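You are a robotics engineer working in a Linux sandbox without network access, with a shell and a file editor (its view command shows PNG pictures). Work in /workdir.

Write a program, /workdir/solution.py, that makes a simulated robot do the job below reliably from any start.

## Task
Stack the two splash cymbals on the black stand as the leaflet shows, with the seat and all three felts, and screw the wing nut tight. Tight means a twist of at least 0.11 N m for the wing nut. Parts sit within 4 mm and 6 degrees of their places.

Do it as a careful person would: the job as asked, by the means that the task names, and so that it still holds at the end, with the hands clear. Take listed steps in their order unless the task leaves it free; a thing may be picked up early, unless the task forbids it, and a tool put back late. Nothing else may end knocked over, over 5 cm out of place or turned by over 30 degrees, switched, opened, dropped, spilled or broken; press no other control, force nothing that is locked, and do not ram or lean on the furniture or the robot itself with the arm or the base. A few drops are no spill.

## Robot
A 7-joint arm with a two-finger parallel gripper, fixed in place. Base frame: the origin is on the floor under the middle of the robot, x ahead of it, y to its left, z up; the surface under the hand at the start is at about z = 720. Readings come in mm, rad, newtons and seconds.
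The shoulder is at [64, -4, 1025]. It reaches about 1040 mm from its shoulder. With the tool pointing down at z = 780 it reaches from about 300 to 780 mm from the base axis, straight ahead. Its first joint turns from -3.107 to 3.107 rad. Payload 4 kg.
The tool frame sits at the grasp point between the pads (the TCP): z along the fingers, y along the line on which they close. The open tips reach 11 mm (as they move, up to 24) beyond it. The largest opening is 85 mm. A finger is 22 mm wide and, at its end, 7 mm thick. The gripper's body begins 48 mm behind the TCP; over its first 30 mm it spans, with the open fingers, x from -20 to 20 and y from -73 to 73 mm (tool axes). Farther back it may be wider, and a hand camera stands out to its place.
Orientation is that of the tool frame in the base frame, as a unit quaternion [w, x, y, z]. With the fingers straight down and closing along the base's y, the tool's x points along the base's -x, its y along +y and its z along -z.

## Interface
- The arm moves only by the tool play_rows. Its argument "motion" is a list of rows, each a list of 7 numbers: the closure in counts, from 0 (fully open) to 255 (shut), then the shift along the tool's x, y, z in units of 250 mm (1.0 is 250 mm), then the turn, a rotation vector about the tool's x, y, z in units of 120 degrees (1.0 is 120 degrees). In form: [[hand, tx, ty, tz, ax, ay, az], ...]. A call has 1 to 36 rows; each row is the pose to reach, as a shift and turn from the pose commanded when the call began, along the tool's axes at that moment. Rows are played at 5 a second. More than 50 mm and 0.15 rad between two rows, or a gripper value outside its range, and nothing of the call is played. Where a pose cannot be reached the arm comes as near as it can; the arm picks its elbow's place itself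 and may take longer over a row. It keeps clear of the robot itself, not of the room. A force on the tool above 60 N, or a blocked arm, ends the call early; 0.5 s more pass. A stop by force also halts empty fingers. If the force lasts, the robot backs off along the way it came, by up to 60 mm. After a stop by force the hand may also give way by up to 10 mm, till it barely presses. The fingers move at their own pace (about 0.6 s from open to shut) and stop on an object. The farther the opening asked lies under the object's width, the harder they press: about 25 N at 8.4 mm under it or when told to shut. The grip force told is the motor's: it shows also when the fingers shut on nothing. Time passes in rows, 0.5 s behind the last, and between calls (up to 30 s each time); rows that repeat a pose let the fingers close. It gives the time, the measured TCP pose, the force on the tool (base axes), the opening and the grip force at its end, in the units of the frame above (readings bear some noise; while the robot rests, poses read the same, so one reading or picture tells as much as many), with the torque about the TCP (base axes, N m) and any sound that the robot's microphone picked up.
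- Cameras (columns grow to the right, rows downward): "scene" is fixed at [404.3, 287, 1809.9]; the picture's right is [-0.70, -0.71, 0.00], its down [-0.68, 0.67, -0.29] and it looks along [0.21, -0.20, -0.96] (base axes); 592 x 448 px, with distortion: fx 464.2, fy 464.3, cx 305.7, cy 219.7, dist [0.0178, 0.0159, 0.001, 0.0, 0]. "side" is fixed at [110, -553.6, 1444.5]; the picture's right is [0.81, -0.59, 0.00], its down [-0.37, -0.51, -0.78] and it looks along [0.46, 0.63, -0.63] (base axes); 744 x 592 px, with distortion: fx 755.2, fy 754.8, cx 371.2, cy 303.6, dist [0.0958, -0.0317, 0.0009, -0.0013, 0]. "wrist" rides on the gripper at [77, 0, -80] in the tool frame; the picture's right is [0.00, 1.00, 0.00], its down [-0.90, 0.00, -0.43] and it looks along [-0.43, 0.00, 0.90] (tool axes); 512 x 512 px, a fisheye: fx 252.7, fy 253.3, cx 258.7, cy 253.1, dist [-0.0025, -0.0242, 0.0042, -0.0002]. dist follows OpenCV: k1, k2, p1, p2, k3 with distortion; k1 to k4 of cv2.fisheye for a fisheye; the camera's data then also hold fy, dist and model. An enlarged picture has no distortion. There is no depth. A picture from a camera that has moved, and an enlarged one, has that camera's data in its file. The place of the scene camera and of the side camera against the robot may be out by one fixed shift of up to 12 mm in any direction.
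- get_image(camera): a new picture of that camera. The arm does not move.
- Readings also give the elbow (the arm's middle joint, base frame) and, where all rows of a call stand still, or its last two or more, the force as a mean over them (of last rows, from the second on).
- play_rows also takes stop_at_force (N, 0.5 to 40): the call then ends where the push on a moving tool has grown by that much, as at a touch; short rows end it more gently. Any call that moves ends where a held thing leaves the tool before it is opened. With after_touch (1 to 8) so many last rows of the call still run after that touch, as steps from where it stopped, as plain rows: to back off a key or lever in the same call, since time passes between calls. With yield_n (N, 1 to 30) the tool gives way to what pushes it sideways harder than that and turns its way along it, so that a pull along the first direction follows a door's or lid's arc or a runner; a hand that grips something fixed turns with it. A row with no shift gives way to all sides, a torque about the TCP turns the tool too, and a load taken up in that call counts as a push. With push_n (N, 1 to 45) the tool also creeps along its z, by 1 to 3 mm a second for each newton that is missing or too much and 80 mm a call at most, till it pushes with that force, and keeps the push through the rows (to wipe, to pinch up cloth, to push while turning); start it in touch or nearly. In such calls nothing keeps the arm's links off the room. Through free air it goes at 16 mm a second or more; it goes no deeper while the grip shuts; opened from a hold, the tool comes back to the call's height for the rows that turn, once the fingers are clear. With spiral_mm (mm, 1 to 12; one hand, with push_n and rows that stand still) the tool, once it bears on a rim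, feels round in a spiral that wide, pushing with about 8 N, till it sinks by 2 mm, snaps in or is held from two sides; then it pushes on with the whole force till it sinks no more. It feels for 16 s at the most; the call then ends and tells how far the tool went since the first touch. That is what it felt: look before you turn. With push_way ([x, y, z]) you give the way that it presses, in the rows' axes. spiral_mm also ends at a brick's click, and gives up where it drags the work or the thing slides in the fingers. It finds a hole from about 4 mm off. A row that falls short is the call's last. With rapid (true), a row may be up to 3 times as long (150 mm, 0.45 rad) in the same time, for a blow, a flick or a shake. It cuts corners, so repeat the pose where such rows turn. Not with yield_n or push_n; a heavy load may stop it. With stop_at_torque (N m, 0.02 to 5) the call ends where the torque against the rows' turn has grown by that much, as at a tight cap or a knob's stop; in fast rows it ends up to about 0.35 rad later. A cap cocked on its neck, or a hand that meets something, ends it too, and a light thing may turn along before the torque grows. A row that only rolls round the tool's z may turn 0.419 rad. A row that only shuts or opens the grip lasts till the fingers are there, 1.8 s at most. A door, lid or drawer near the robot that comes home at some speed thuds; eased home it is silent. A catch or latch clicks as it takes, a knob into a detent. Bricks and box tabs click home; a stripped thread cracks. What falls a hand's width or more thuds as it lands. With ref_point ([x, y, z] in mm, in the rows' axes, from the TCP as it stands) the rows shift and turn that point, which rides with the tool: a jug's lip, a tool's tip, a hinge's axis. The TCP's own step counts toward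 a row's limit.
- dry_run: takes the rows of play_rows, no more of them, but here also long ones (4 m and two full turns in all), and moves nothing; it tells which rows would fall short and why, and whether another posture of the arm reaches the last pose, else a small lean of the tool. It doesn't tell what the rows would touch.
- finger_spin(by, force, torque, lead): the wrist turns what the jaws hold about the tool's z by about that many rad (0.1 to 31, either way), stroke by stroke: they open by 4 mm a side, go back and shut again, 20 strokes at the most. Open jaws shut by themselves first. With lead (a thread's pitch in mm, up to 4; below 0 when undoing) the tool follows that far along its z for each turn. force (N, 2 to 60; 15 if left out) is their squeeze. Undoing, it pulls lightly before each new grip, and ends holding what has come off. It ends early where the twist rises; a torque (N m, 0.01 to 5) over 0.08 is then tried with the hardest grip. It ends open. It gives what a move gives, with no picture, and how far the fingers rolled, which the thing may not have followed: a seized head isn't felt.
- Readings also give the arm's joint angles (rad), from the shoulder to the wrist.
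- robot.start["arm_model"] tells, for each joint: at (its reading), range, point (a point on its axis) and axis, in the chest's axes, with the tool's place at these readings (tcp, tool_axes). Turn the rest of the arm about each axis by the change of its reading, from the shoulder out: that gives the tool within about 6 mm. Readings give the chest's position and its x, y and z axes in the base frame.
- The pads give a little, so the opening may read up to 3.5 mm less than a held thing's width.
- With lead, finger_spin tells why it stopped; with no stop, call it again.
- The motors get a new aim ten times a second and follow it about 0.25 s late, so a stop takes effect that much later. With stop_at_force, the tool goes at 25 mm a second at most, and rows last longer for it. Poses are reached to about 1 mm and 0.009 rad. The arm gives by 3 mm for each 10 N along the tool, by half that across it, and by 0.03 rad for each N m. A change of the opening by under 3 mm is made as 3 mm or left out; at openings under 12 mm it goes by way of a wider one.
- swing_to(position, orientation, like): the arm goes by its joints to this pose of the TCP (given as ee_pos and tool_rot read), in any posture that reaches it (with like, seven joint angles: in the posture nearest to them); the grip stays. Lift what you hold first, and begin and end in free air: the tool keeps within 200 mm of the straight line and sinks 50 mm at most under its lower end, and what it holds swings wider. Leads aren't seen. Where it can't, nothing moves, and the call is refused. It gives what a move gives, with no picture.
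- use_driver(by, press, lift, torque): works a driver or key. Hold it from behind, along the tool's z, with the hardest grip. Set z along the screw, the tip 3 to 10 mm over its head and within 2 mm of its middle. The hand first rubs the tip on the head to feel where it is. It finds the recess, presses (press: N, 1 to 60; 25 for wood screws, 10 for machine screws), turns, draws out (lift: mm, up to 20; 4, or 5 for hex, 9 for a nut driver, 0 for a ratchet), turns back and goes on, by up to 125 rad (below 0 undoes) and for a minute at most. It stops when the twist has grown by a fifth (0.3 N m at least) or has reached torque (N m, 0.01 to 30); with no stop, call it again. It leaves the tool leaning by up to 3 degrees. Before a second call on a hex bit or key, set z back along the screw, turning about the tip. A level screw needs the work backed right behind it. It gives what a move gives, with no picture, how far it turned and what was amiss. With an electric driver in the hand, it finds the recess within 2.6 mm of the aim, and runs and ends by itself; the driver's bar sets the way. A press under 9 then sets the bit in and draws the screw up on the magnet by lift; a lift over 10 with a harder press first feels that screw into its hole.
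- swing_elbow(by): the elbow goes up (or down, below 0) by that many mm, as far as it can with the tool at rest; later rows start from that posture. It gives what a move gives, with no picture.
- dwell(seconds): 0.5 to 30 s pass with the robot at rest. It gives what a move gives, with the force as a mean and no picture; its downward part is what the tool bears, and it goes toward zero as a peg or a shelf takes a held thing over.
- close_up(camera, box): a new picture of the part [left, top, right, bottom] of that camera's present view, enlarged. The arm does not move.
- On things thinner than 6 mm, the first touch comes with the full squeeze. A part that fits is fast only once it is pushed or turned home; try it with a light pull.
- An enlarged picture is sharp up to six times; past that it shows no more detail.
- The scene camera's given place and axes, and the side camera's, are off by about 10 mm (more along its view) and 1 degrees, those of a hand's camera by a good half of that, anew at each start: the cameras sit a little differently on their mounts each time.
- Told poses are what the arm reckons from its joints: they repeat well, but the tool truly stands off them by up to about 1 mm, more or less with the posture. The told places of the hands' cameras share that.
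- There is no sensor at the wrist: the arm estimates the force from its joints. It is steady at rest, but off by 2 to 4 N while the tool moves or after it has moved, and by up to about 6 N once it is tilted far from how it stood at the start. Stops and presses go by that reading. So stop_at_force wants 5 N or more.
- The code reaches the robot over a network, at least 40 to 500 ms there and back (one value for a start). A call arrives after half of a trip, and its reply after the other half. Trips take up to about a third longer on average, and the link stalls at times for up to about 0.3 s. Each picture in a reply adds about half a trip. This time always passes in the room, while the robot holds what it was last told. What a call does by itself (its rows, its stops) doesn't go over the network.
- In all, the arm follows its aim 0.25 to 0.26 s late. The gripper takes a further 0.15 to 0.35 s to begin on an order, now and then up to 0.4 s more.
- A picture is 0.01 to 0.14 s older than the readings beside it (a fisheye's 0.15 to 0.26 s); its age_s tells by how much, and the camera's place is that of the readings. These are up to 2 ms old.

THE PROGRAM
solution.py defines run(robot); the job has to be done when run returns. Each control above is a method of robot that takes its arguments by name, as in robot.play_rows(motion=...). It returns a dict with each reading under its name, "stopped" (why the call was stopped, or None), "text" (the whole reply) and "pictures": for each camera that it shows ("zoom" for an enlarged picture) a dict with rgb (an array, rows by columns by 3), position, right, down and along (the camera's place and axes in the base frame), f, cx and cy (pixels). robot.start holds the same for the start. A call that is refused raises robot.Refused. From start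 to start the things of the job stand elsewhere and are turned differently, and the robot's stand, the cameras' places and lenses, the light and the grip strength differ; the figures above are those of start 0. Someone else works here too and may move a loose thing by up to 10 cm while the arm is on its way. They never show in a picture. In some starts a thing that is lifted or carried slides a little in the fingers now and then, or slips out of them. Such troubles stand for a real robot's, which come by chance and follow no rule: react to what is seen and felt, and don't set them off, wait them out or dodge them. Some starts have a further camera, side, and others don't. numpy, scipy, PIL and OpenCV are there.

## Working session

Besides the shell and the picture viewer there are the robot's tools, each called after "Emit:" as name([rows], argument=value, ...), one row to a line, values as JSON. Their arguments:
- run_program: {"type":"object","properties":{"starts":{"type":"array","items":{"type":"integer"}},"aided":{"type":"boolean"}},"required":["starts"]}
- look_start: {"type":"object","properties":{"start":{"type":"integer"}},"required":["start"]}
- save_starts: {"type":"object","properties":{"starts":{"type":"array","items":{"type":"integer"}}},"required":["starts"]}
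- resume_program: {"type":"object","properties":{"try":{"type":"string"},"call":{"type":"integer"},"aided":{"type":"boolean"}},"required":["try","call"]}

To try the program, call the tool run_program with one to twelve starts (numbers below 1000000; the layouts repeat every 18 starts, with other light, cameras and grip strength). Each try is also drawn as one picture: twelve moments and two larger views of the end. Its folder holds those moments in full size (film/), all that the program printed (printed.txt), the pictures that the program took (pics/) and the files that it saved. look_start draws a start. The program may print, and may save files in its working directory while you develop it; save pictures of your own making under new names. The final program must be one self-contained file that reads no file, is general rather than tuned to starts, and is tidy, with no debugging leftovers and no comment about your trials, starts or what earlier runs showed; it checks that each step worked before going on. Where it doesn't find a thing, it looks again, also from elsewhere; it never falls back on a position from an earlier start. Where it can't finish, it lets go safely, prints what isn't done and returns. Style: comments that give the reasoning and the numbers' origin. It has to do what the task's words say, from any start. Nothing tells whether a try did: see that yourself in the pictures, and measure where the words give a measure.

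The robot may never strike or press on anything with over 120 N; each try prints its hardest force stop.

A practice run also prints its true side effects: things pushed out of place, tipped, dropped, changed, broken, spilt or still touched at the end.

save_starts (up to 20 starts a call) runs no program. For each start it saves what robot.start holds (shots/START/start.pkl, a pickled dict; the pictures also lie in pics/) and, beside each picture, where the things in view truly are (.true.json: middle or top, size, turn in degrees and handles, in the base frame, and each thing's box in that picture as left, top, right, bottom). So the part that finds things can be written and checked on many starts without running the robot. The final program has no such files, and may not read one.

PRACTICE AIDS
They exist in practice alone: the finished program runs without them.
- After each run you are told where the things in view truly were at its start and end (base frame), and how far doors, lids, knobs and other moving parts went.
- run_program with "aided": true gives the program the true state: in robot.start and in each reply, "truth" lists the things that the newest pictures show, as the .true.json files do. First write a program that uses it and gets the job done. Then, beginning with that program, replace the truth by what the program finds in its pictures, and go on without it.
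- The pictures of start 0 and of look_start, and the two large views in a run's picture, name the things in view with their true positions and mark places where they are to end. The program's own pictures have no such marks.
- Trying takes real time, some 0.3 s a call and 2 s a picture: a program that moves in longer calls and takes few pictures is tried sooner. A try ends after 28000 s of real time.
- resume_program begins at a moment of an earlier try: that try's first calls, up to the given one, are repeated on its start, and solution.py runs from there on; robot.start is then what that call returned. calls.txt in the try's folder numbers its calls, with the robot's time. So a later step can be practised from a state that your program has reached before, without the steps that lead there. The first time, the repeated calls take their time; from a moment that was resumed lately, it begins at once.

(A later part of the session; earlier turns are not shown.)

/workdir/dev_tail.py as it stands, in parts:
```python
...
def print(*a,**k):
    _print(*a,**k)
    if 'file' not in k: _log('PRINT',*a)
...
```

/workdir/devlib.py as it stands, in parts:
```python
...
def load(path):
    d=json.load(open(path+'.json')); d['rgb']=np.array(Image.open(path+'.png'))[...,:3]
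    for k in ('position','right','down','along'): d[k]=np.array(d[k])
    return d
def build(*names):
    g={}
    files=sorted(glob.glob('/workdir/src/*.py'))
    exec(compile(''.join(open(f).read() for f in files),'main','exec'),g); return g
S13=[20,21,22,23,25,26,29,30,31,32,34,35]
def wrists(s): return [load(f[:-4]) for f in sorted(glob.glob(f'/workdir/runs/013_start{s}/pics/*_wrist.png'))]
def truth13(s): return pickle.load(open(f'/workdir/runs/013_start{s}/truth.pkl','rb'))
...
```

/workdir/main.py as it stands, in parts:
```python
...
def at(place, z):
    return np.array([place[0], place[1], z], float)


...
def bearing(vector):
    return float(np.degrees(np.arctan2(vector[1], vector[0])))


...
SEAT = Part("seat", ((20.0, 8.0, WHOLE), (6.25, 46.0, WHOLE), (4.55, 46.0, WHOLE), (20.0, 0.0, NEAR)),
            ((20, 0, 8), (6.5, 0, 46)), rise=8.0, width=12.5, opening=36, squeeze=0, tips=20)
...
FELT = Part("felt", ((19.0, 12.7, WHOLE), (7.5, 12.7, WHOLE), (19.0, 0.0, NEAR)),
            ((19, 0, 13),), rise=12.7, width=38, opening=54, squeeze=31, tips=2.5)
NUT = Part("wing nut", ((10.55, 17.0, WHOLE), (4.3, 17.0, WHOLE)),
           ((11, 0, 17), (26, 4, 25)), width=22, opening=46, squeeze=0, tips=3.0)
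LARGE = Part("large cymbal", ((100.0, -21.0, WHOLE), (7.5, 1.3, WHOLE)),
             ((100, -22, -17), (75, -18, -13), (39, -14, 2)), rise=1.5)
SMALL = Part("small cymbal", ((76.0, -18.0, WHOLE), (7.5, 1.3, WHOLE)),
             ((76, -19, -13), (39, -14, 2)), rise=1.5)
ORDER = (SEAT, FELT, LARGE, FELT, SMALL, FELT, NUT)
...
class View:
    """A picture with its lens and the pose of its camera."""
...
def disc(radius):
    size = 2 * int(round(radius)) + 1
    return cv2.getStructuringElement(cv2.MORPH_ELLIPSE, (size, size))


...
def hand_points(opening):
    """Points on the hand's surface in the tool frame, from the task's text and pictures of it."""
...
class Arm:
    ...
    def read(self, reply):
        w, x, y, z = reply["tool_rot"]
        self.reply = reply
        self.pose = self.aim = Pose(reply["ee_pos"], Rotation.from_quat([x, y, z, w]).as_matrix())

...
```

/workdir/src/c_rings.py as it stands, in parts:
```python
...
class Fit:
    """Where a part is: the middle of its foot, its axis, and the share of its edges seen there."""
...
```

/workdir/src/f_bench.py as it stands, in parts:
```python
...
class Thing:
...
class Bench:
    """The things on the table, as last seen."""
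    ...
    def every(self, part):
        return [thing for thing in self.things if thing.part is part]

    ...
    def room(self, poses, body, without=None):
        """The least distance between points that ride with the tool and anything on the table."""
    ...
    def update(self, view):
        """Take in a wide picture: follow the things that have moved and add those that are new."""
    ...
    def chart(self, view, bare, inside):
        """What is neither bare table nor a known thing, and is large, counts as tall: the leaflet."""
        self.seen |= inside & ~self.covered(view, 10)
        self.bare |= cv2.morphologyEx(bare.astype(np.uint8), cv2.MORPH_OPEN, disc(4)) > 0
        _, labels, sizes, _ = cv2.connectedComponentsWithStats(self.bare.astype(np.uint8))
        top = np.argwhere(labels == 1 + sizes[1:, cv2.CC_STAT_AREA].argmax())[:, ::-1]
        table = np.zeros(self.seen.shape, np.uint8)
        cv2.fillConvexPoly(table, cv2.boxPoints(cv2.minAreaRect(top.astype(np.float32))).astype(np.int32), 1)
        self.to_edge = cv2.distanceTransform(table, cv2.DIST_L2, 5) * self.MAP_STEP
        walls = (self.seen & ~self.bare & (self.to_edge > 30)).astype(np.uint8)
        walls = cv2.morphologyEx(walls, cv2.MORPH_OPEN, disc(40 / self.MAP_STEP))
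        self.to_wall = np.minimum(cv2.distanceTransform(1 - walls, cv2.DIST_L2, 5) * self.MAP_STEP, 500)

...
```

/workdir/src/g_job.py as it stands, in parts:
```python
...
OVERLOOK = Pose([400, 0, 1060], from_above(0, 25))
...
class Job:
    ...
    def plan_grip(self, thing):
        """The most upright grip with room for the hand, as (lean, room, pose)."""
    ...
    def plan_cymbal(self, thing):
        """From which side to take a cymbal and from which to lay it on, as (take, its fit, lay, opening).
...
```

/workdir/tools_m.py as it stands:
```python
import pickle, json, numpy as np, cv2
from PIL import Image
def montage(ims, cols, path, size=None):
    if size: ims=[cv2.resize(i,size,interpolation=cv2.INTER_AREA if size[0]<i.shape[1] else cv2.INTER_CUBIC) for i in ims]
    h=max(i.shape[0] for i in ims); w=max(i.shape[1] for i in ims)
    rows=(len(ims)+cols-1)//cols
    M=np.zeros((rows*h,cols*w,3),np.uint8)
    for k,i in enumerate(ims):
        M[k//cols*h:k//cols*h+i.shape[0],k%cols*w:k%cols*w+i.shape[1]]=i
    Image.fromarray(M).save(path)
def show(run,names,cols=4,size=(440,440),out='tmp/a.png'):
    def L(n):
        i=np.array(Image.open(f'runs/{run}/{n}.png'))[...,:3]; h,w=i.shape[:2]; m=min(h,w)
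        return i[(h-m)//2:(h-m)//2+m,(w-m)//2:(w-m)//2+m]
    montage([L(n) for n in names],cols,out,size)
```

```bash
        """From which side to take a cymbal and from which to lay it on, as (take, its fit, lay, opening).

        The rim is too close to the table for a level hand, so the jaws close with the hand a
        little high: the lower finger tips the cymbal about the far edge of its rest's column."""
        part, bench = thing.part, self.bench
        tilt, laying = (12.0, 8.0) if part is LARGE else (15.0, 9.5)
        takes, lays = [], []
        for yaw in range(-100, 101, 5):
            for flip in (1, -1):
                pivot = thing.fit.foot + 16 * rot("z", yaw)[:, 0]
                foot = pivot - 16 * (rot("z", yaw) @ rot("y", tilt))[:, 0]
                pose, fit = self.pinch(part, foot, yaw, tilt, flip)
                opening = 2 * (pose.position[2] - thing.fit.point(part.rings[0][1])[2] + 6.5)
                path = [pose.back(45).lifted(z) for z in np.linspace(1000, pose.position[2] + 30, 6)]
                path += [pose.back(d) for d in (45, 30, 15, 0)] + [pose.lifted(z) for z in (850, 900, 940)]
                margin = joint_margin(path)
                if margin > 0:
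                    room = bench.room(path, hand_points(opening), thing)
                    takes.append((min(room, 25) + 40 * min(margin, 0.25), room, yaw, flip, pose, fit, opening))
                lay = self.pinch(part, at(bench.stand, bench.level() + 4), yaw, laying, flip)[0]
                path = [lay.lifted(z) for z in (930, 890, 860)] + [lay, lay.back(22)]
                path += [lay.back(45).lifted(z) for z in np.linspace(lay.position[2], 1000, 5)]
                margin = joint_margin(path)
                if margin > 0:
                    hand = hand_points(14)
                    room = bench.room(path, hand[hand[:, 2] < -30], thing)
                    lays.append((min(room, 25) + 40 * min(margin, 0.25), room, yaw, flip, lay))
        pairs = [(take[0] + lay[0] - 0.05 * abs(take[2] - lay[2]), take, lay)
                 for take in takes for lay in lays if take[3] == lay[3] and min(take[1], lay[1]) > 6]
        for _, take, lay in sorted(pairs, key=lambda pair: -pair[0])[:40]:
            swings = (swing_path(OVERLOOK, take[4].back(45).lifted(1000))
                      + swing_path(lay[4].back(45).lifted(1000), OVERLOOK))
            carry = take[4].lifted(940).steps(lay[4].lifted(930))
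            if bench.room(swings, hand_points(85)) > 10 and joint_margin(carry) > -0.05:
                return take[4], take[5], lay[4], take[6]
        return None

    def aim_scene_camera(self):
        """Correct the scene camera so that it sees the rod's tip where the hand camera did."""
        self.eyes.mount["scene"] = np.zeros(6)
        view = self.eyes.close(at(self.bench.stand, self.bench.level()), 70, "scene")
        tip, below = self.find_rod(view, 45)
        if below.support < 0.4:
            raise Trouble("the stand is not where it was")
        seen = tip if tip.support > 0.4 else below
        self.eyes.mount["scene"][:3] = at(self.bench.stand - seen.foot, 0) @ view.axes

    def see_cymbal(self, part, guess, search, **freedom):
        """The scene camera has a cymbal in full view; the hand camera sees a held one edge-on."""
        view = self.eyes.close(guess.point(-15), part.radius + search + 8, "scene")
        return find(view, part.rings, guess, search, **freedom)

    def carry_cymbal(self, part):
        arm, bench = self.arm, self.bench
        if not bench.every(part):
            raise Trouble(f"the {part.name} is not on its rest")
        self.travel(OVERLOOK)
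        thing = bench.every(part)[0]
        thing.fit = find(self.eyes.close(thing.fit.point(-15), part.radius + 15), part.rings, thing.fit, 6, tilt=2.0)
        plan = self.plan_cymbal(thing)
        if not plan:
            raise Trouble(f"no room to take the {part.name}")
        take, fit, lay, opening = plan
        arm.swing(take.back(45).lifted(1000))
        self.aim_scene_camera()
        before = self.see_cymbal(part, thing.fit, 20)
        arm.move(take.back(45), opening=opening)
        if arm.feel(take, 8, 8):
            raise Trouble(f"the fingers met something at the {part.name}")
        if gap(self.see_cymbal(part, before, 10).foot, before.foot) > 3:
            raise Trouble(f"the {part.name} has moved")
        arm.play([arm.aim] * 11, np.r_[np.linspace(opening, 0, 8), 0, 0, 0])
        if not 0.6 < arm.width < 5:
            raise Trouble(f"the jaws missed the {part.name}")
        bench.things.remove(thing)
        self.hold(part, fit)
        arm.move(take.moved(24 * UP), pace=6)
        arm.move(take.lifted(940), pace=20)
        self.travel(lay.lifted(930))

        pose = lay.moved((ROD_TOP + 10 - bench.level() - 4) * UP)
        arm.move(pose, pace=15)
        for height in (ROD_TOP - 12, bench.level() + 4):
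            for _ in range(3):
                self.eyes.close([self.held().foot], part.radius + 10)
                fit = self.see_cymbal(part, self.held(), 12)
                if fit.support < 0.4:
                    raise Trouble(f"the {part.name} is not in the fingers as it was")
                self.hold(part, fit)
                shift = at(bench.stand - fit.foot, 0)
                if np.linalg.norm(shift) < 1.2:
                    break
                arm.move(arm.aim.moved(shift), pace=5)
            arm.feel(arm.aim.moved(bench.stand - self.held().foot + (height - TABLE) * UP), 6, 4)
        self.let_go(14)
        arm.move(arm.aim.back(45), pace=6)
        arm.move(arm.aim.lifted(1000))

    # ------------------------------------------------------------ the wing nut

    def turn(self, centre, degrees, lead=0.0, **limits):
        """Turn the hand clockwise about the rod, 8 degrees a row."""
        start = self.arm.aim
        turns = np.linspace(0, degrees, int(abs(degrees) / 8) + 2)[1:]
        return self.arm.play([Pose(centre + rot("z", -a) @ (start.position - centre) - lead * a / 360 * UP,
                                   rot("z", -a) @ start.axes) for a in turns], **limits)

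    def find_nut(self, views):
        """The nut on the rod, at whichever height between its start and its seat it fits best."""
        heights = np.arange(self.bench.level(len(ORDER) - 1) - 1, ROD_TOP - 2, 2.0)
        fits = [fit_rings(views, NUT.rings, Fit(at(self.bench.stand, z)), 1.5, sideways=0.3, height=3.0)
                for z in heights]
        return max(fits, key=lambda fit: fit.support)

    def roll_to(self, yaw):
        """Roll the open hand by the way that keeps the wrist inside its range."""
        arm = self.arm
        ahead = bearing(self.bench.stand - SHOULDER)
        degrees = wrap(bearing(arm.aim.axes[:, 0]) - ahead) - wrap(yaw - ahead)
        start = arm.aim
        arm.play([start.rolled(a) for a in np.linspace(0, degrees, int(abs(degrees) / 22) + 2)[1:]])

    def screw_down(self):
        """Half turns with the jaws on the nut's body, till it no longer follows them.

        The pads slip on the round body at about 0.4 N m, well over the 0.11 asked for, and so
        they keep the last turn from straining the thread or dragging the stand round."""
        arm, bench = self.arm, self.bench
        seat = bench.level(len(ORDER) - 1)
        ahead = bearing(bench.stand - SHOULDER)

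        def over_nut(nut, yaw):
            return Pose(nut.point(NUT.tips + tip_reach(NUT.width)), from_above(yaw))

        def look():
            return self.eyes.close(at(bench.stand, seat + 15), 36)

        self.travel(Pose(at(bench.stand, TRAVEL), from_above(ahead - 90)), 60)
        nut = self.find_nut([look()])
        arm.move(over_nut(nut, ahead - 90).moved(25 * UP))
        arm.feel(over_nut(nut, ahead - 90))
        for _ in range(30):
            views = [look()]
            wings = wing_bearing(views[0], nut)
            # Start as far back as the wrist allows, with the wings between the jaws.
            yaw = ahead + wrap(wings - ahead - 60, 180) + 60
            self.roll_to(yaw)
            arm.move(over_nut(nut, yaw))
            views.append(look())
            nut = self.find_nut(views)
            if nut.support < 0.3:
                raise Trouble("the wing nut is not on the rod")
            bench.stand = at(nut.foot, TABLE)
            arm.move(over_nut(nut, yaw))
            arm.grip(0)
            if abs(arm.width - NUT.width) > 4:
                raise Trouble("the jaws missed the wing nut")
            stroke = wrap(yaw - ahead) + 90
            # A first small turn takes up the joints' friction, which would read as a twist.
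            self.turn(nut.foot, 8)
            stopped = self.turn(nut.foot, stroke - 8, PITCH, stop_at_torque=0.25)
            twist = arm.twist
            arm.grip(60)
            if stopped and twist - arm.twist > 0.18 and nut.foot[2] < seat + 2.5:
                arm.move(arm.aim.lifted(TRAVEL))
                return
        raise Trouble("the wing nut does not get tight")

    # ------------------------------------------------------------ the whole

    def is_on(self, part):
        """Whether the next part lies in its place, seen from the overlook."""
        bench = self.bench
        if bench.stand is None:
            return False
        view = self.eyes.close([at(bench.stand, bench.level()), at(bench.stand, ROD_TOP)], part.radius + 12)
        if part is NUT:
            return self.find_nut([view]).support > 0.45
        tip, fit = self.find_rod(view, part=part)
        return fit.support > 0.45 and fit.tilt < 5 and tip.support > 0.35 and gap(tip.foot, fit.foot) < 2.5

    def withdraw(self):
        """Get the hand out and up, with anything that it holds put down."""
        arm = self.arm
        if self.load and arm.width < max(self.load.part.squeeze + 0.3, 0.6):
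            self.load = None
        if arm.pose.axes[2, 2] > -0.5:
            self.let_go(max(arm.width + 12, arm.opening))
            arm.move(arm.aim.back(45), pace=8)
            arm.move(arm.aim.lifted(1000))
            return
        if not self.load:
            arm.grip(max(arm.opening, min(arm.width + 14, 85)))
        arm.move(arm.aim.back(max(self.way_up(arm.aim), 0)))
        if self.load:
            self.put_down()

    def add(self, part):
        for _ in range(6):
            try:
                self.search()
                if part in (LARGE, SMALL):
                    self.carry_cymbal(part)
                else:
                    self.take(part)
                    self.thread(part)
            except Trouble as trouble:
                print(f"{trouble}; looking again")
                self.withdraw()
            if self.arm.pose.axes[2, 2] > -0.5:
                self.arm.swing(OVERLOOK)
            self.travel(OVERLOOK, 85)
            done = self.is_on(part)
            if done:
                self.bench.stack.append(part)
            self.bench.update(self.eyes.wide())
            if done:
                return
        raise Trouble(f"the {part.name} could not be put on")


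def run(robot):
    job = Job(robot)
    try:
        job.prepare()
        for part in ORDER:
            job.add(part)
        job.screw_down()
        job.travel(OVERLOOK)
        print("The stack is complete and the wing nut is tight.")
    except (Trouble, robot.Refused) as trouble:
        left = [part.name for part in ORDER[len(job.bench.stack):]]
        print(f"Stopped: {trouble}.  Not on the stand: {', '.join(left) or 'nothing'}.  The wing nut is not tight.")
        job.withdraw()
EOF
cat > dev_tail.py <<'EOF'


# ================= development logging (not part of the program)
import sys as _sys, pickle as _pk, time as _tm, traceback as _tb
from PIL import Image as _Im
np.set_printoptions(precision=1, suppress=True, linewidth=200)
_L=open('log.txt','w'); _S={'truth':{}, 'n':0, 't':0, 'last':None, 'job':None}
def _log(*a): print('%6.1f'%_S['t'],*a,file=_L,flush=True)
def _who(k=2):
    f=_sys._getframe(k); out=[]
    while f and len(out)<3:
        n=f.f_code.co_name
        if n not in('play','read','<listcomp>','w','<lambda>','_wrap','call'): out.append(n)
        f=f.f_back
    return '<'.join(out)
def _truth(rep):
    T=rep.get('truth')
    if not T: return
    seen=_S['truth']
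    for t in T:
        if 'rest' in t['name']: continue
        key=(t['name'],tuple(t['centre']),t.get('tilt'))
        if key not in seen:
            seen[key]=1; _log('      TRUE',t['name'],t['centre'],'tilt',t.get('tilt'),'yaw',t.get('yaw'),t.get('foot_top_z'))
    _S['last']=T
class _Rob:
    def __init__(s,r): s._r=r; s.start=r.start; s.Refused=r.Refused; s.k=0
    def __getattr__(s,n):
        f=getattr(s._r,n)
        def call(**kw):
            s.k+=1
            try: rep=f(**kw)
            except s.Refused as e: _log('REFUSED',n,e); raise
            _S['t']=rep.get('t',_S['t'])
            if n in('get_image','close_up'):
                _S['pic']=s.k
                _log('#%d'%s.k,n,kw.get('camera'),kw.get('box',''),_who())
            else:
                ex={k:v for k,v in kw.items() if k not in('motion','position','orientation','like')}
                _log('#%d'%s.k,_who(),len(kw.get('motion',[])),ex or '','p',rep['ee_pos'],'F',rep['contact_force'],'Tz',rep['torque'][2],'w',rep['gripper_width'],rep['gripper_force'],'q3/7',rep['joint angles'][2],rep['joint angles'][6],('STOP '+rep['stopped']) if rep['stopped'] else '')
                if any(w in rep['text'] for w in('thud','crack','click','sound','heard')) or 'spiral_mm' in kw: _log('      TEXT',rep['text'][-400:].replace('\n',' | '))
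            _truth(rep)
            return rep
        return call
_find=find
def _save(view,rings,fit,tag):
    im=view.colours.astype(np.uint8).copy()
    for r,h,seen in rings:
        P,Sp=ring_points(fit,r,h,36)
        if seen!=WHOLE: P=P[(Sp*(view.position-P)).sum(1)>0]
        for u in view.project(P):
            if np.abs(u).max()<1e4: cv2.circle(im,(int(round(u[0])),int(round(u[1]))),1,(0,255,255),-1)
    _S['n']+=1; _Im.fromarray(im).save('f%03d_%s.jpg'%(_S['n'],tag),quality=85)
    _DATA.append(dict(n=_S['n'],pic=_S.get('pic'),tag=tag,rings=rings,foot=fit.foot,axis=fit.axis,support=fit.support,pos=view.position,axes=view.axes,truth=_S['last'],tool=(_S['job'].arm.pose.position,_S['job'].arm.pose.axes)))
_DATA=[]
def _name(rings):
    for p in (STAND,SEAT,FELT,NUT,LARGE,SMALL):
        if rings[0]==p.rings[0]: return p.name.split()[-1 if p is NUT else 0]
    return 'tip'
def find(view,rings,guess,search,**k):
    F=_find(view,rings,guess,search,**k); w=_who(); tag=_name(rings)
    _save(view,rings,F,w.split('<')[0]+'_'+tag); _DATA[-1].update(guess=(guess.foot,guess.axis),search=search,k=k)
    _log('   FIND f%03d'%_S['n'],w,tag,F.foot,'d',F.foot-guess.foot,'tilt %.1f sup %.2f'%(F.tilt,F.support)); return F
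def _wrap(cls,name,show):
    f=getattr(cls,name)
    def w(self,*a,**k):
        t0=_tm.process_time(); r=f(self,*a,**k); show(self,a,r,_tm.process_time()-t0); return r
    setattr(cls,name,w)
_wrap(Bench,'update',lambda s,a,r,dt:_log('   BENCH',s.stand,[(t.part.name.split()[0],t.fit.foot[:2].round().tolist(),t.wings) for t in s.things],'cpu %.1f'%dt))
_wrap(Job,'plan_grip',lambda s,a,r,dt:_log('   GRIP',a[0].part.name,a[0].fit.foot,r and (r[0],round(r[1]),posture([r[2]])[0]),'cpu %.1f'%dt))
_wrap(Job,'plan_cymbal',lambda s,a,r,dt:_log('   CYMBAL',r and (bearing(r[0].axes[:,2]),bearing(r[2].axes[:,2]),r[3],posture([r[0],r[2]]).tolist()),'cpu %.1f'%dt))
_wrap(Job,'is_on',lambda s,a,r,dt:_log('   IS_ON',a[0].name,r))
def _fn(s,a,r,dt):
    _save(a[0][-1],NUT.rings,r,'nut'); _log('   NUT f%03d'%_S['n'],r.foot,'sup %.2f'%r.support,'wings',[wing_bearing(v,r) for v in a[0]])
_wrap(Job,'find_nut',_fn)
_init=Job.__init__
def _ji(s,r): _S['job']=s; _init(s,r)
Job.__init__=_ji
_print=print
def print(*a,**k):
    _print(*a,**k)
    if 'file' not in k: _log('PRINT',*a)
_run=run
def run(robot):
    try: _run(_Rob(robot))
    except BaseException:
        _log(_tb.format_exc()); _print(_tb.format_exc()[-600:])
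    finally:
        j=_S['job']; _log('MOUNT',j.eyes.mount); _pk.dump((_DATA,j.eyes.mount),open('data.pkl','wb'))
        b=j.bench; _Im.fromarray(np.stack([b.bare*120,(b.to_wall<1)*255,(b.to_edge>0)*90+b.seen*90],-1).astype(np.uint8)).save('map.png')
EOF
cat > mk.sh <<'EOF'
#!/bin/bash
cd /workdir; cat src/*.py > main.py
if [ "$1" = final ]; then cp main.py solution.py; else cat main.py dev_tail.py $1 > solution.py; fi
python3 -c "import ast;ast.parse(open('solution.py').read())" && wc -l solution.py
EOF
chmod +x mk.sh; ./mk.sh; cat runs/013_start20/calls.txt | head -8
cat > t6.py <<'EOF'
from devlib import *
g=build(); globals().update(g)
class FA: opening=85; pose=OVERLOOK
class FE:
    arm=FA()
    def close(s,*a): return s.v
ims=[]
for s in S13:
    m=pickle.load(open(f'tmp/mount{s}.pkl','rb')); v=View(wrists(s)[1],m); T=truth13(s); t0=time.time()
    e=FE(); e.v=v; b=Bench(e); b.update(v); t1=time.time()-t0
    print(s,b.stand,[(t.part.name.split()[0],t.fit.foot[:2].round().tolist()) for t in b.things],round(t1,1))
    col,ins=v.plan(b.points); bare=bare_table(col,ins,2.0)
    shade = tone(col); sharp = np.linalg.norm(blur(shade, 0.7) - blur(shade, 3.0), axis=-1)
    b.things=[t for t in b.things if t.part not in (SEAT,NUT)]
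    op = ins & ~b.covered(v, 8) & (b.to_wall > 8) & (b.to_edge > 15); sp=blur(sharp*(op&~bare),5.0)
    print('    specks',[([t['name'][-4:] for t in T if gap(t['centre'],p)<30],round(x,3)) for p,x in peaks(sp,b.points,5,45)])
    im=col*np.where(op,1,.45)[...,None]; im[~bare&op]=im[~bare&op]*.5+(127,0,127); im[b.to_wall<1]=im[b.to_wall<1]*.5+(127,0,0)
    ims.append(im.astype(np.uint8)[::-1,::-1])
    # planning with true places
    j=Job.__new__(Job); j.bench=b; j.load=None
    b.things=[t for t in b.things if t.part in (LARGE,SMALL)]+[Thing({'cymbal felt':FELT,'cymbal seat':SEAT,'wing nut':NUT}[t['name']],Fit(at(t['centre'],720)),t['yaw']) for t in T if t['name'] in('cymbal felt','cymbal seat','wing nut')]
    t0=time.time(); print('    grips',[(t.part.name,(lambda r:r and (r[0],round(r[1])))(j.plan_grip(t))) for t in b.things[2:]],round(time.time()-t0,1))
montage(ims,4,'tmp/a.png',(480,378))
EOF
python3 t6.py
```

```text
1381 solution.py
1 8.2 s swing_to
2 8.5 s get_image
3 9.1 s get_image
4 9.6 s close_up
5 10.2 s close_up
6 10.7 s close_up
7 11.2 s close_up
8 11.8 s close_up
20 [601.55 -31.77 720.  ] [('large', [586.0, 338.0]), ('small', [629.0, -275.0]), ('felt', [467.0, -172.0]), ('felt', [629.0, 199.0]), ('felt', [595.0, -183.0]), ('wing', [444.0, -99.0])] 1.3
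    specks [(['seat'], 0.156), ([' nut'], 0.146), ([], 0.089), ([], 0.051), ([], 0.046)]
    grips [('seat', (0, 67)), ('felt', (0, 16)), ('felt', (0, 8)), ('felt', (0, 18)), ('wing nut', (0, 26))] 0.3
21 [648.84 -36.9  720.  ] [('large', [546.0, 276.0]), ('small', [497.0, -302.0]), ('felt', [487.0, -23.0]), ('felt', [602.0, 114.0]), ('felt', [627.0, -222.0]), ('wing', [434.0, 172.0])] 1.1
    specks [([' nut'], 0.147), (['seat'], 0.128), ([], 0.066), ([], 0.061), ([], 0.051)]
    grips [('seat', (0, 20)), ('felt', (0, 21)), ('felt', (0, 52)), ('felt', (0, 20)), ('wing nut', (0, 39))] 0.3
22 [677.39  -6.16 720.  ] [('large', [717.0, 258.0]), ('small', [587.0, -206.0]), ('felt', [543.0, 10.0]), ('felt', [848.0, -38.0]), ('felt', [573.0, 210.0]), ('wing', [688.0, 141.0])] 1.2
    specks [([' nut'], 0.355), (['seat'], 0.269), ([], 0.074), ([], 0.071), ([], 0.059)]
    grips [('seat', (15, 16)), ('felt', (15, 63)), ('felt', (0, 24)), ('felt', (0, 33)), ('wing nut', None)] 0.4
23 [717.27 -33.03 720.  ] [('large', [733.0, 274.0]), ('small', [793.0, -329.0]), ('felt', [560.0, 19.0]), ('felt', [534.0, -223.0]), ('felt', [716.0, -163.0]), ('wing', [648.0, -217.0])] 1.2
    specks [(['seat'], 0.325), ([' nut'], 0.22), (['seat'], 0.085), ([], 0.061), ([], 0.045)]
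    grips [('seat', (15, 59)), ('felt', (0, 17)), ('felt', (0, 52)), ('felt', (0, 56)), ('wing nut', (0, 39))] 0.3
25 [723.24  19.24 720.  ] [('large', [664.0, 318.0]), ('small', [841.0, -268.0]), ('felt', [653.0, -153.0]), ('felt', [735.0, 192.0]), ('felt', [736.0, -151.0]), ('wing', [888.0, 18.0]), ('seat', [533.0, 284.0])] 0.8
    specks [([' nut'], 0.172), (['seat'], 0.129), (['seat'], 0.109), ([], 0.071), ([], 0.058)]
    grips [('seat', (0, 17)), ('felt', (0, 49)), ('felt', (15, 38)), ('felt', (15, 15)), ('wing nut', (25, 26))] 0.3
26 [636.76   7.18 720.  ] [('large', [499.0, 243.0]), ('small', [571.0, -289.0]), ('felt', [783.0, -110.0]), ('felt', [675.0, -134.0]), ('wing', [911.0, 358.0]), ('seat', [933.0, 191.0])] 1.0
    specks [(['seat'], 0.174), ([], 0.078), ([], 0.059), ([], 0.053), ([], 0.05)]
    grips [('seat', (0, 77)), ('felt', None), ('felt', (15, 48)), ('felt', (0, 33)), ('wing nut', (0, 99))] 0.7
29 [652.39 -35.29 720.  ] [('large', [617.0, 218.0]), ('small', [638.0, -361.0]), ('felt', [484.0, 35.0]), ('felt', [833.0, -120.0]), ('felt', [785.0, 82.0]), ('wing', [668.0, -192.0]), ('seat', [477.0, -144.0])] 0.9
    specks [([' nut'], 0.341), (['seat'], 0.224), ([], 0.105), ([], 0.079), ([], 0.067)]
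    grips [('seat', (0, 79)), ('felt', (0, 57)), ('felt', (15, 38)), ('felt', (15, 18)), ('wing nut', (0, 49))] 0.3
30 [539.23  72.33 720.  ] [('large', [560.0, 368.0]), ('small', [699.0, -273.0]), ('felt', [480.0, 188.0]), ('felt', [719.0, 21.0]), ('felt', [635.0, 227.0])] 1.1
    specks [([' nut'], 0.197), (['seat'], 0.154), ([], 0.024), ([], 0.023), ([], 0.016)]
    grips [('seat', (0, 48)), ('felt', (0, 15)), ('felt', (0, 78)), ('felt', (0, 18)), ('wing nut', (0, 39))] 0.3
31 [733.26  96.03 720.  ] [('large', [588.0, 355.0]), ('small', [540.0, -251.0]), ('felt', [511.0, 42.0]), ('felt', [473.0, -100.0]), ('felt', [660.0, -265.0]), ('seat', [719.0, 279.0]), ('wing', [623.0, 72.0])] 0.8
    specks [(['seat'], 0.248), ([' nut'], 0.241), (['seat'], 0.116), ([], 0.064), ([], 0.03)]
    grips [('seat', (15, 18)), ('felt', (0, 20)), ('felt', (0, 26)), ('felt', (0, 60)), ('wing nut', (0, 17))] 0.3
32 [681.62  17.74 720.  ] [('large', [580.0, 411.0]), ('small', [685.0, -201.0]), ('felt', [487.0, -46.0]), ('felt', [555.0, 173.0]), ('felt', [522.0, 76.0]), ('wing', [568.0, -207.0])] 1.1
    specks [([' nut'], 0.3), (['seat'], 0.227), ([], 0.089), (['seat'], 0.085), ([], 0.043)]
    grips [('seat', (0, 47)), ('felt', (0, 36)), ('felt', (0, 48)), ('felt', (0, 39)), ('wing nut', (15, 21))] 0.4
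34 [612.8   37.78 720.  ] [('large', [670.0, 366.0]), ('small', [740.0, -274.0]), ('felt', [474.0, -86.0]), ('felt', [746.0, -68.0]), ('felt', [712.0, 202.0]), ('wing', [832.0, -122.0])] 1.1
    specks [(['seat'], 0.173), ([' nut'], 0.162), ([], 0.049), (['seat'], 0.048), ([], 0.032)]
    grips [('seat', (0, 41)), ('felt', (0, 60)), ('felt', (0, 50)), ('felt', (0, 17)), ('wing nut', (15, 30))] 0.4
35 [557.13  65.38 720.  ] [('large', [528.0, 330.0]), ('small', [588.0, -248.0]), ('felt', [428.0, 5.0]), ('felt', [427.0, 173.0]), ('felt', [728.0, 110.0]), ('wing', [576.0, -168.0]), ('seat', [406.0, 295.0])] 0.8
    specks [([' nut'], 0.172), (['seat'], 0.137), (['seat'], 0.079), ([], 0.074), ([], 0.037)]
    grips [('seat', (0, 9)), ('felt', (0, 24)), ('felt', (0, 41)), ('felt', (0, 35)), ('wing nut', None)] 0.4
```

View /workdir/tmp/a.png

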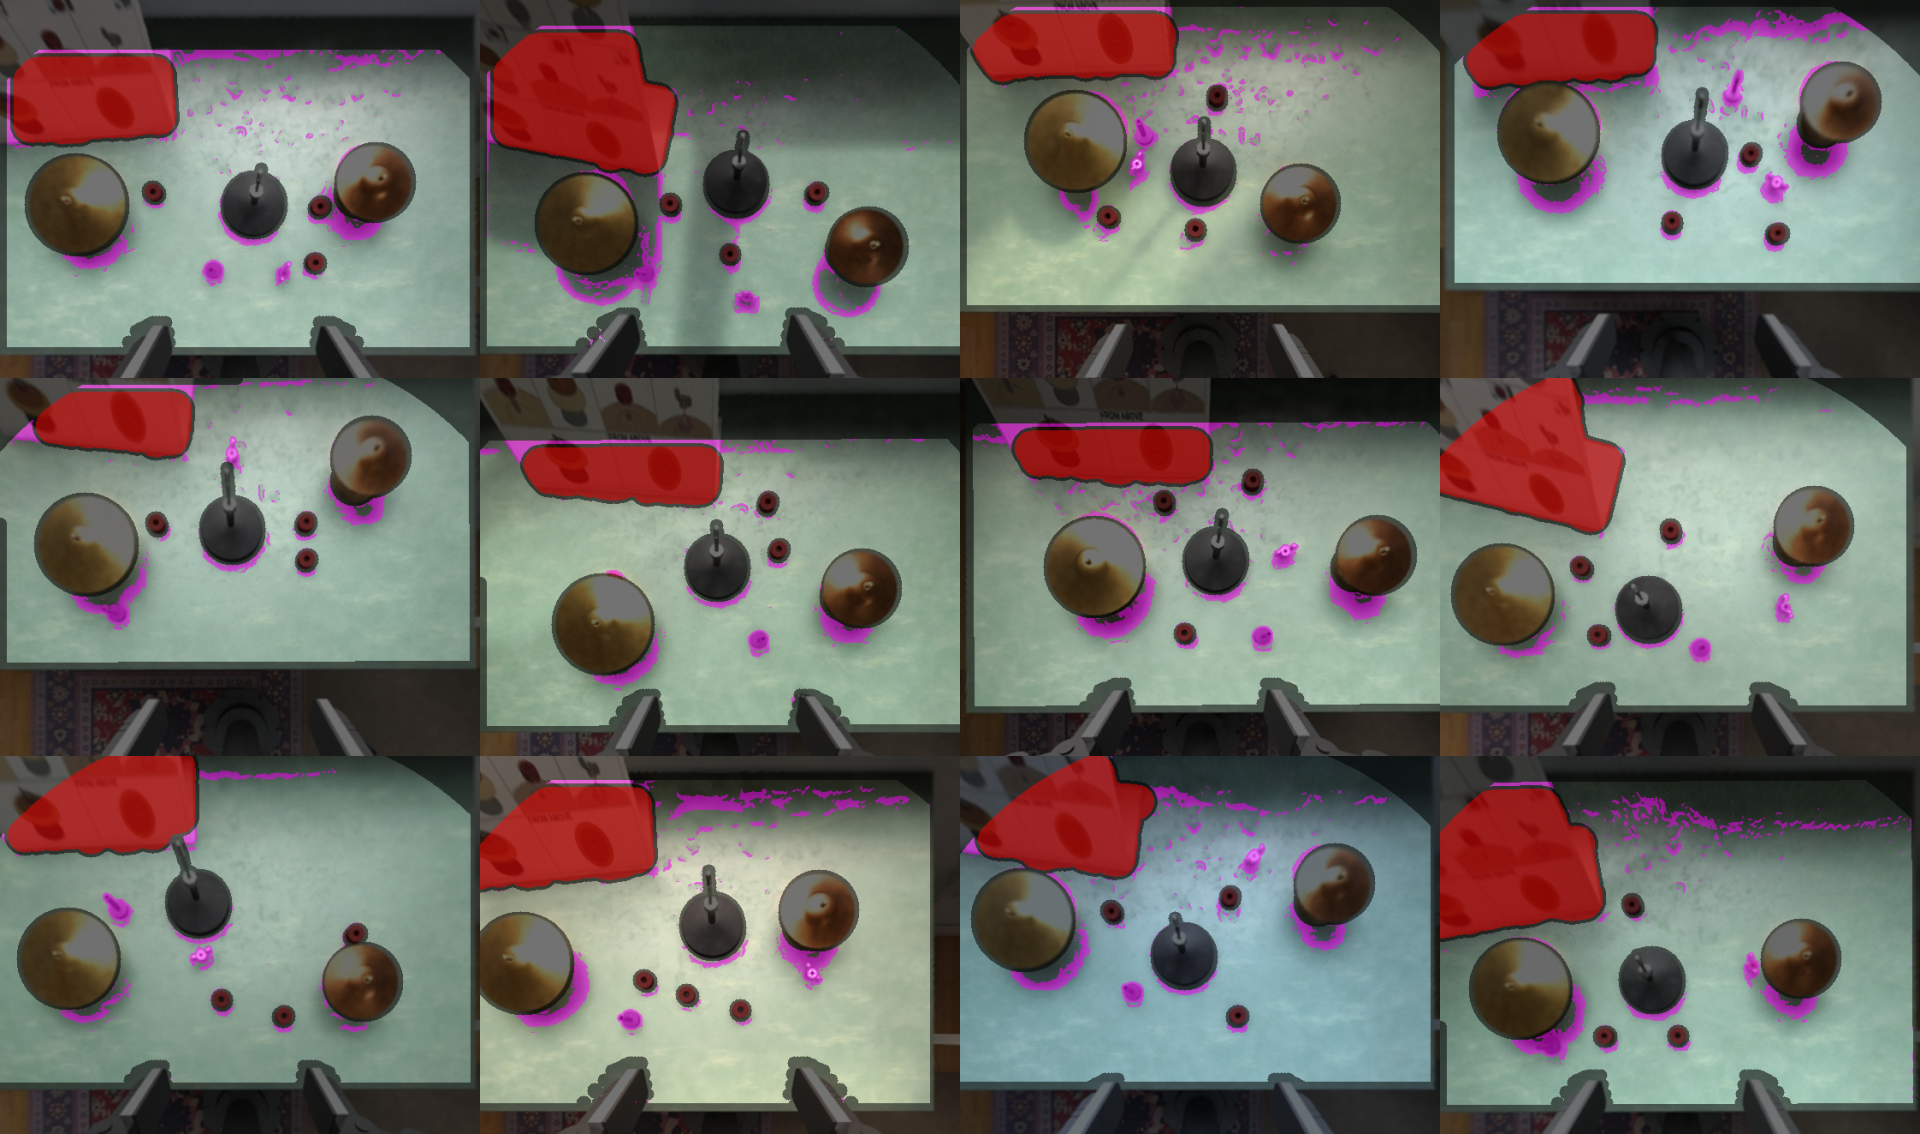

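```bash
cd /workdir && python3 - <<'EOF'
s=open('src/f_bench.py').read()
s=s.replace('''        walls = (self.seen & ~self.bare & (self.to_edge > 30)).astype(np.uint8)
        walls = cv2.morphologyEx(walls, cv2.MORPH_OPEN, disc(40 / self.MAP_STEP))
''','''        other = (self.seen & ~self.bare & (self.to_edge > 20)).astype(np.uint8)
        walls = cv2.dilate(cv2.erode(other, disc(35 / self.MAP_STEP)), disc(52 / self.MAP_STEP)) & other
''')
open('src/f_bench.py','w').write(s)
EOF
cat > t7.py <<'EOF'
from devlib import *
g=build(); globals().update(g)
class FA: opening=85; pose=OVERLOOK
class FE:
    arm=FA()
    def close(s,*a): return s.v
for s in S13:
    m=pickle.load(open(f'tmp/mount{s}.pkl','rb')); v=View(wrists(s)[1],m); T=truth13(s); t0=time.time()
    e=FE(); e.v=v; b=Bench(e); b.update(v)
    j=Job.__new__(Job); j.bench=b; j.load=None
    b.things=[t for t in b.things if t.part in (LARGE,SMALL)]+[Thing({'cymbal felt':FELT,'cymbal seat':SEAT,'wing nut':NUT}[t['name']],Fit(at(t['centre'],720)),t['yaw']) for t in T if t['name'] in('cymbal felt','cymbal seat','wing nut')]
    out=[]
    for part in ORDER:
        t0=time.time()
        if part in (LARGE,SMALL):
            th=b.every(part)[0]; r=j.plan_cymbal(th)
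            out.append('%s %s %.1fs'%(part.name[:5],r and (round(bearing(r[0].axes[:,2])),round(bearing(r[2].axes[:,2])),round(r[3]),round(r[0].axes[1,0]),round(b.room([r[0]],hand_points(r[3]),th))),time.time()-t0))
        else:
            plans=[(p,t) for t in b.every(part) for p in [j.plan_grip(t)] if p]
            if not plans: out.append(part.name+' NONE'); th=b.every(part)[0]
            else:
                (lean,room,pose),th=min(plans,key=lambda i:(i[0][0],i[1].fit.foot[0])); out.append('%s %d/%d'%(part.name[:4],lean,room))
        b.things.remove(th); b.stack.append(part)
    print(s,' | '.join(out))
EOF
python3 t7.py
```

```text
20 seat 0/67 | felt 0/16 | large (-25, -45, 62, 1, 41) 0.2s | felt 0/8 | small (35, 40, 62, 1, 21) 0.3s | felt 0/31 | wing 0/12
21 seat 0/20 | felt 0/44 | large (-25, -40, 62, 1, 41) 0.2s | felt 0/8 | small (25, 35, 62, 1, 21) 0.2s | felt 0/16 | wing 0/89
22 seat 15/16 | felt 0/16 | large (-35, -35, 62, 1, 41) 0.3s | felt 0/39 | small (35, 35, 62, 1, 21) 0.2s | felt 15/5 | wing 15/20
23 seat 15/59 | felt 0/52 | large (-35, -35, 62, 1, 41) 0.3s | felt 0/16 | small (30, 30, 62, 1, 21) 0.3s | felt 15/18 | wing 0/22
25 seat 0/17 | felt 0/49 | large (-30, -30, 62, 1, 41) 0.3s | felt 15/14 | small (35, 35, 62, 1, 21) 0.3s | felt 15/19 | wing nut NONE
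26 seat 0/77 | felt 0/33 | large (75, 45, 62, 0, 30) 0.2s | felt 0/38 | small (30, 40, 62, 1, 21) 0.2s | felt 15/15 | wing 0/99
29 seat 0/78 | felt 0/57 | large (-35, -40, 62, 1, 41) 0.2s | felt 15/19 | small (-60, -60, 62, -1, 21) 0.2s | felt 35/5 | wing 0/22
30 seat 0/47 | felt 0/17 | large (-20, -35, 62, 1, 41) 0.2s | felt 0/10 | small (40, 55, 62, 1, 21) 0.3s | felt 0/31 | wing 0/55
31 seat 15/17 | felt 0/26 | large (-25, -25, 62, 1, 41) 0.2s | felt 0/30 | small (30, 35, 62, 1, 21) 0.2s | felt 0/45 | wing 25/10
32 seat 0/47 | felt 0/48 | large (-20, -35, 62, 1, 41) 0.2s | felt 0/16 | small (45, 45, 62, 1, 21) 0.3s | felt 0/25 | wing 0/34
34 seat 0/41 | felt 0/59 | large (-30, -35, 62, 1, 41) 0.2s | felt 0/17 | small (40, 45, 62, 1, 21) 0.3s | felt 0/20 | wing 15/60
35 seat 0/9 | felt 0/33 | large (-20, -35, 62, 1, 41) 0.2s | felt 0/16 | small (35, 55, 62, 1, 21) 0.2s | felt 0/16 | wing nut NONE
```

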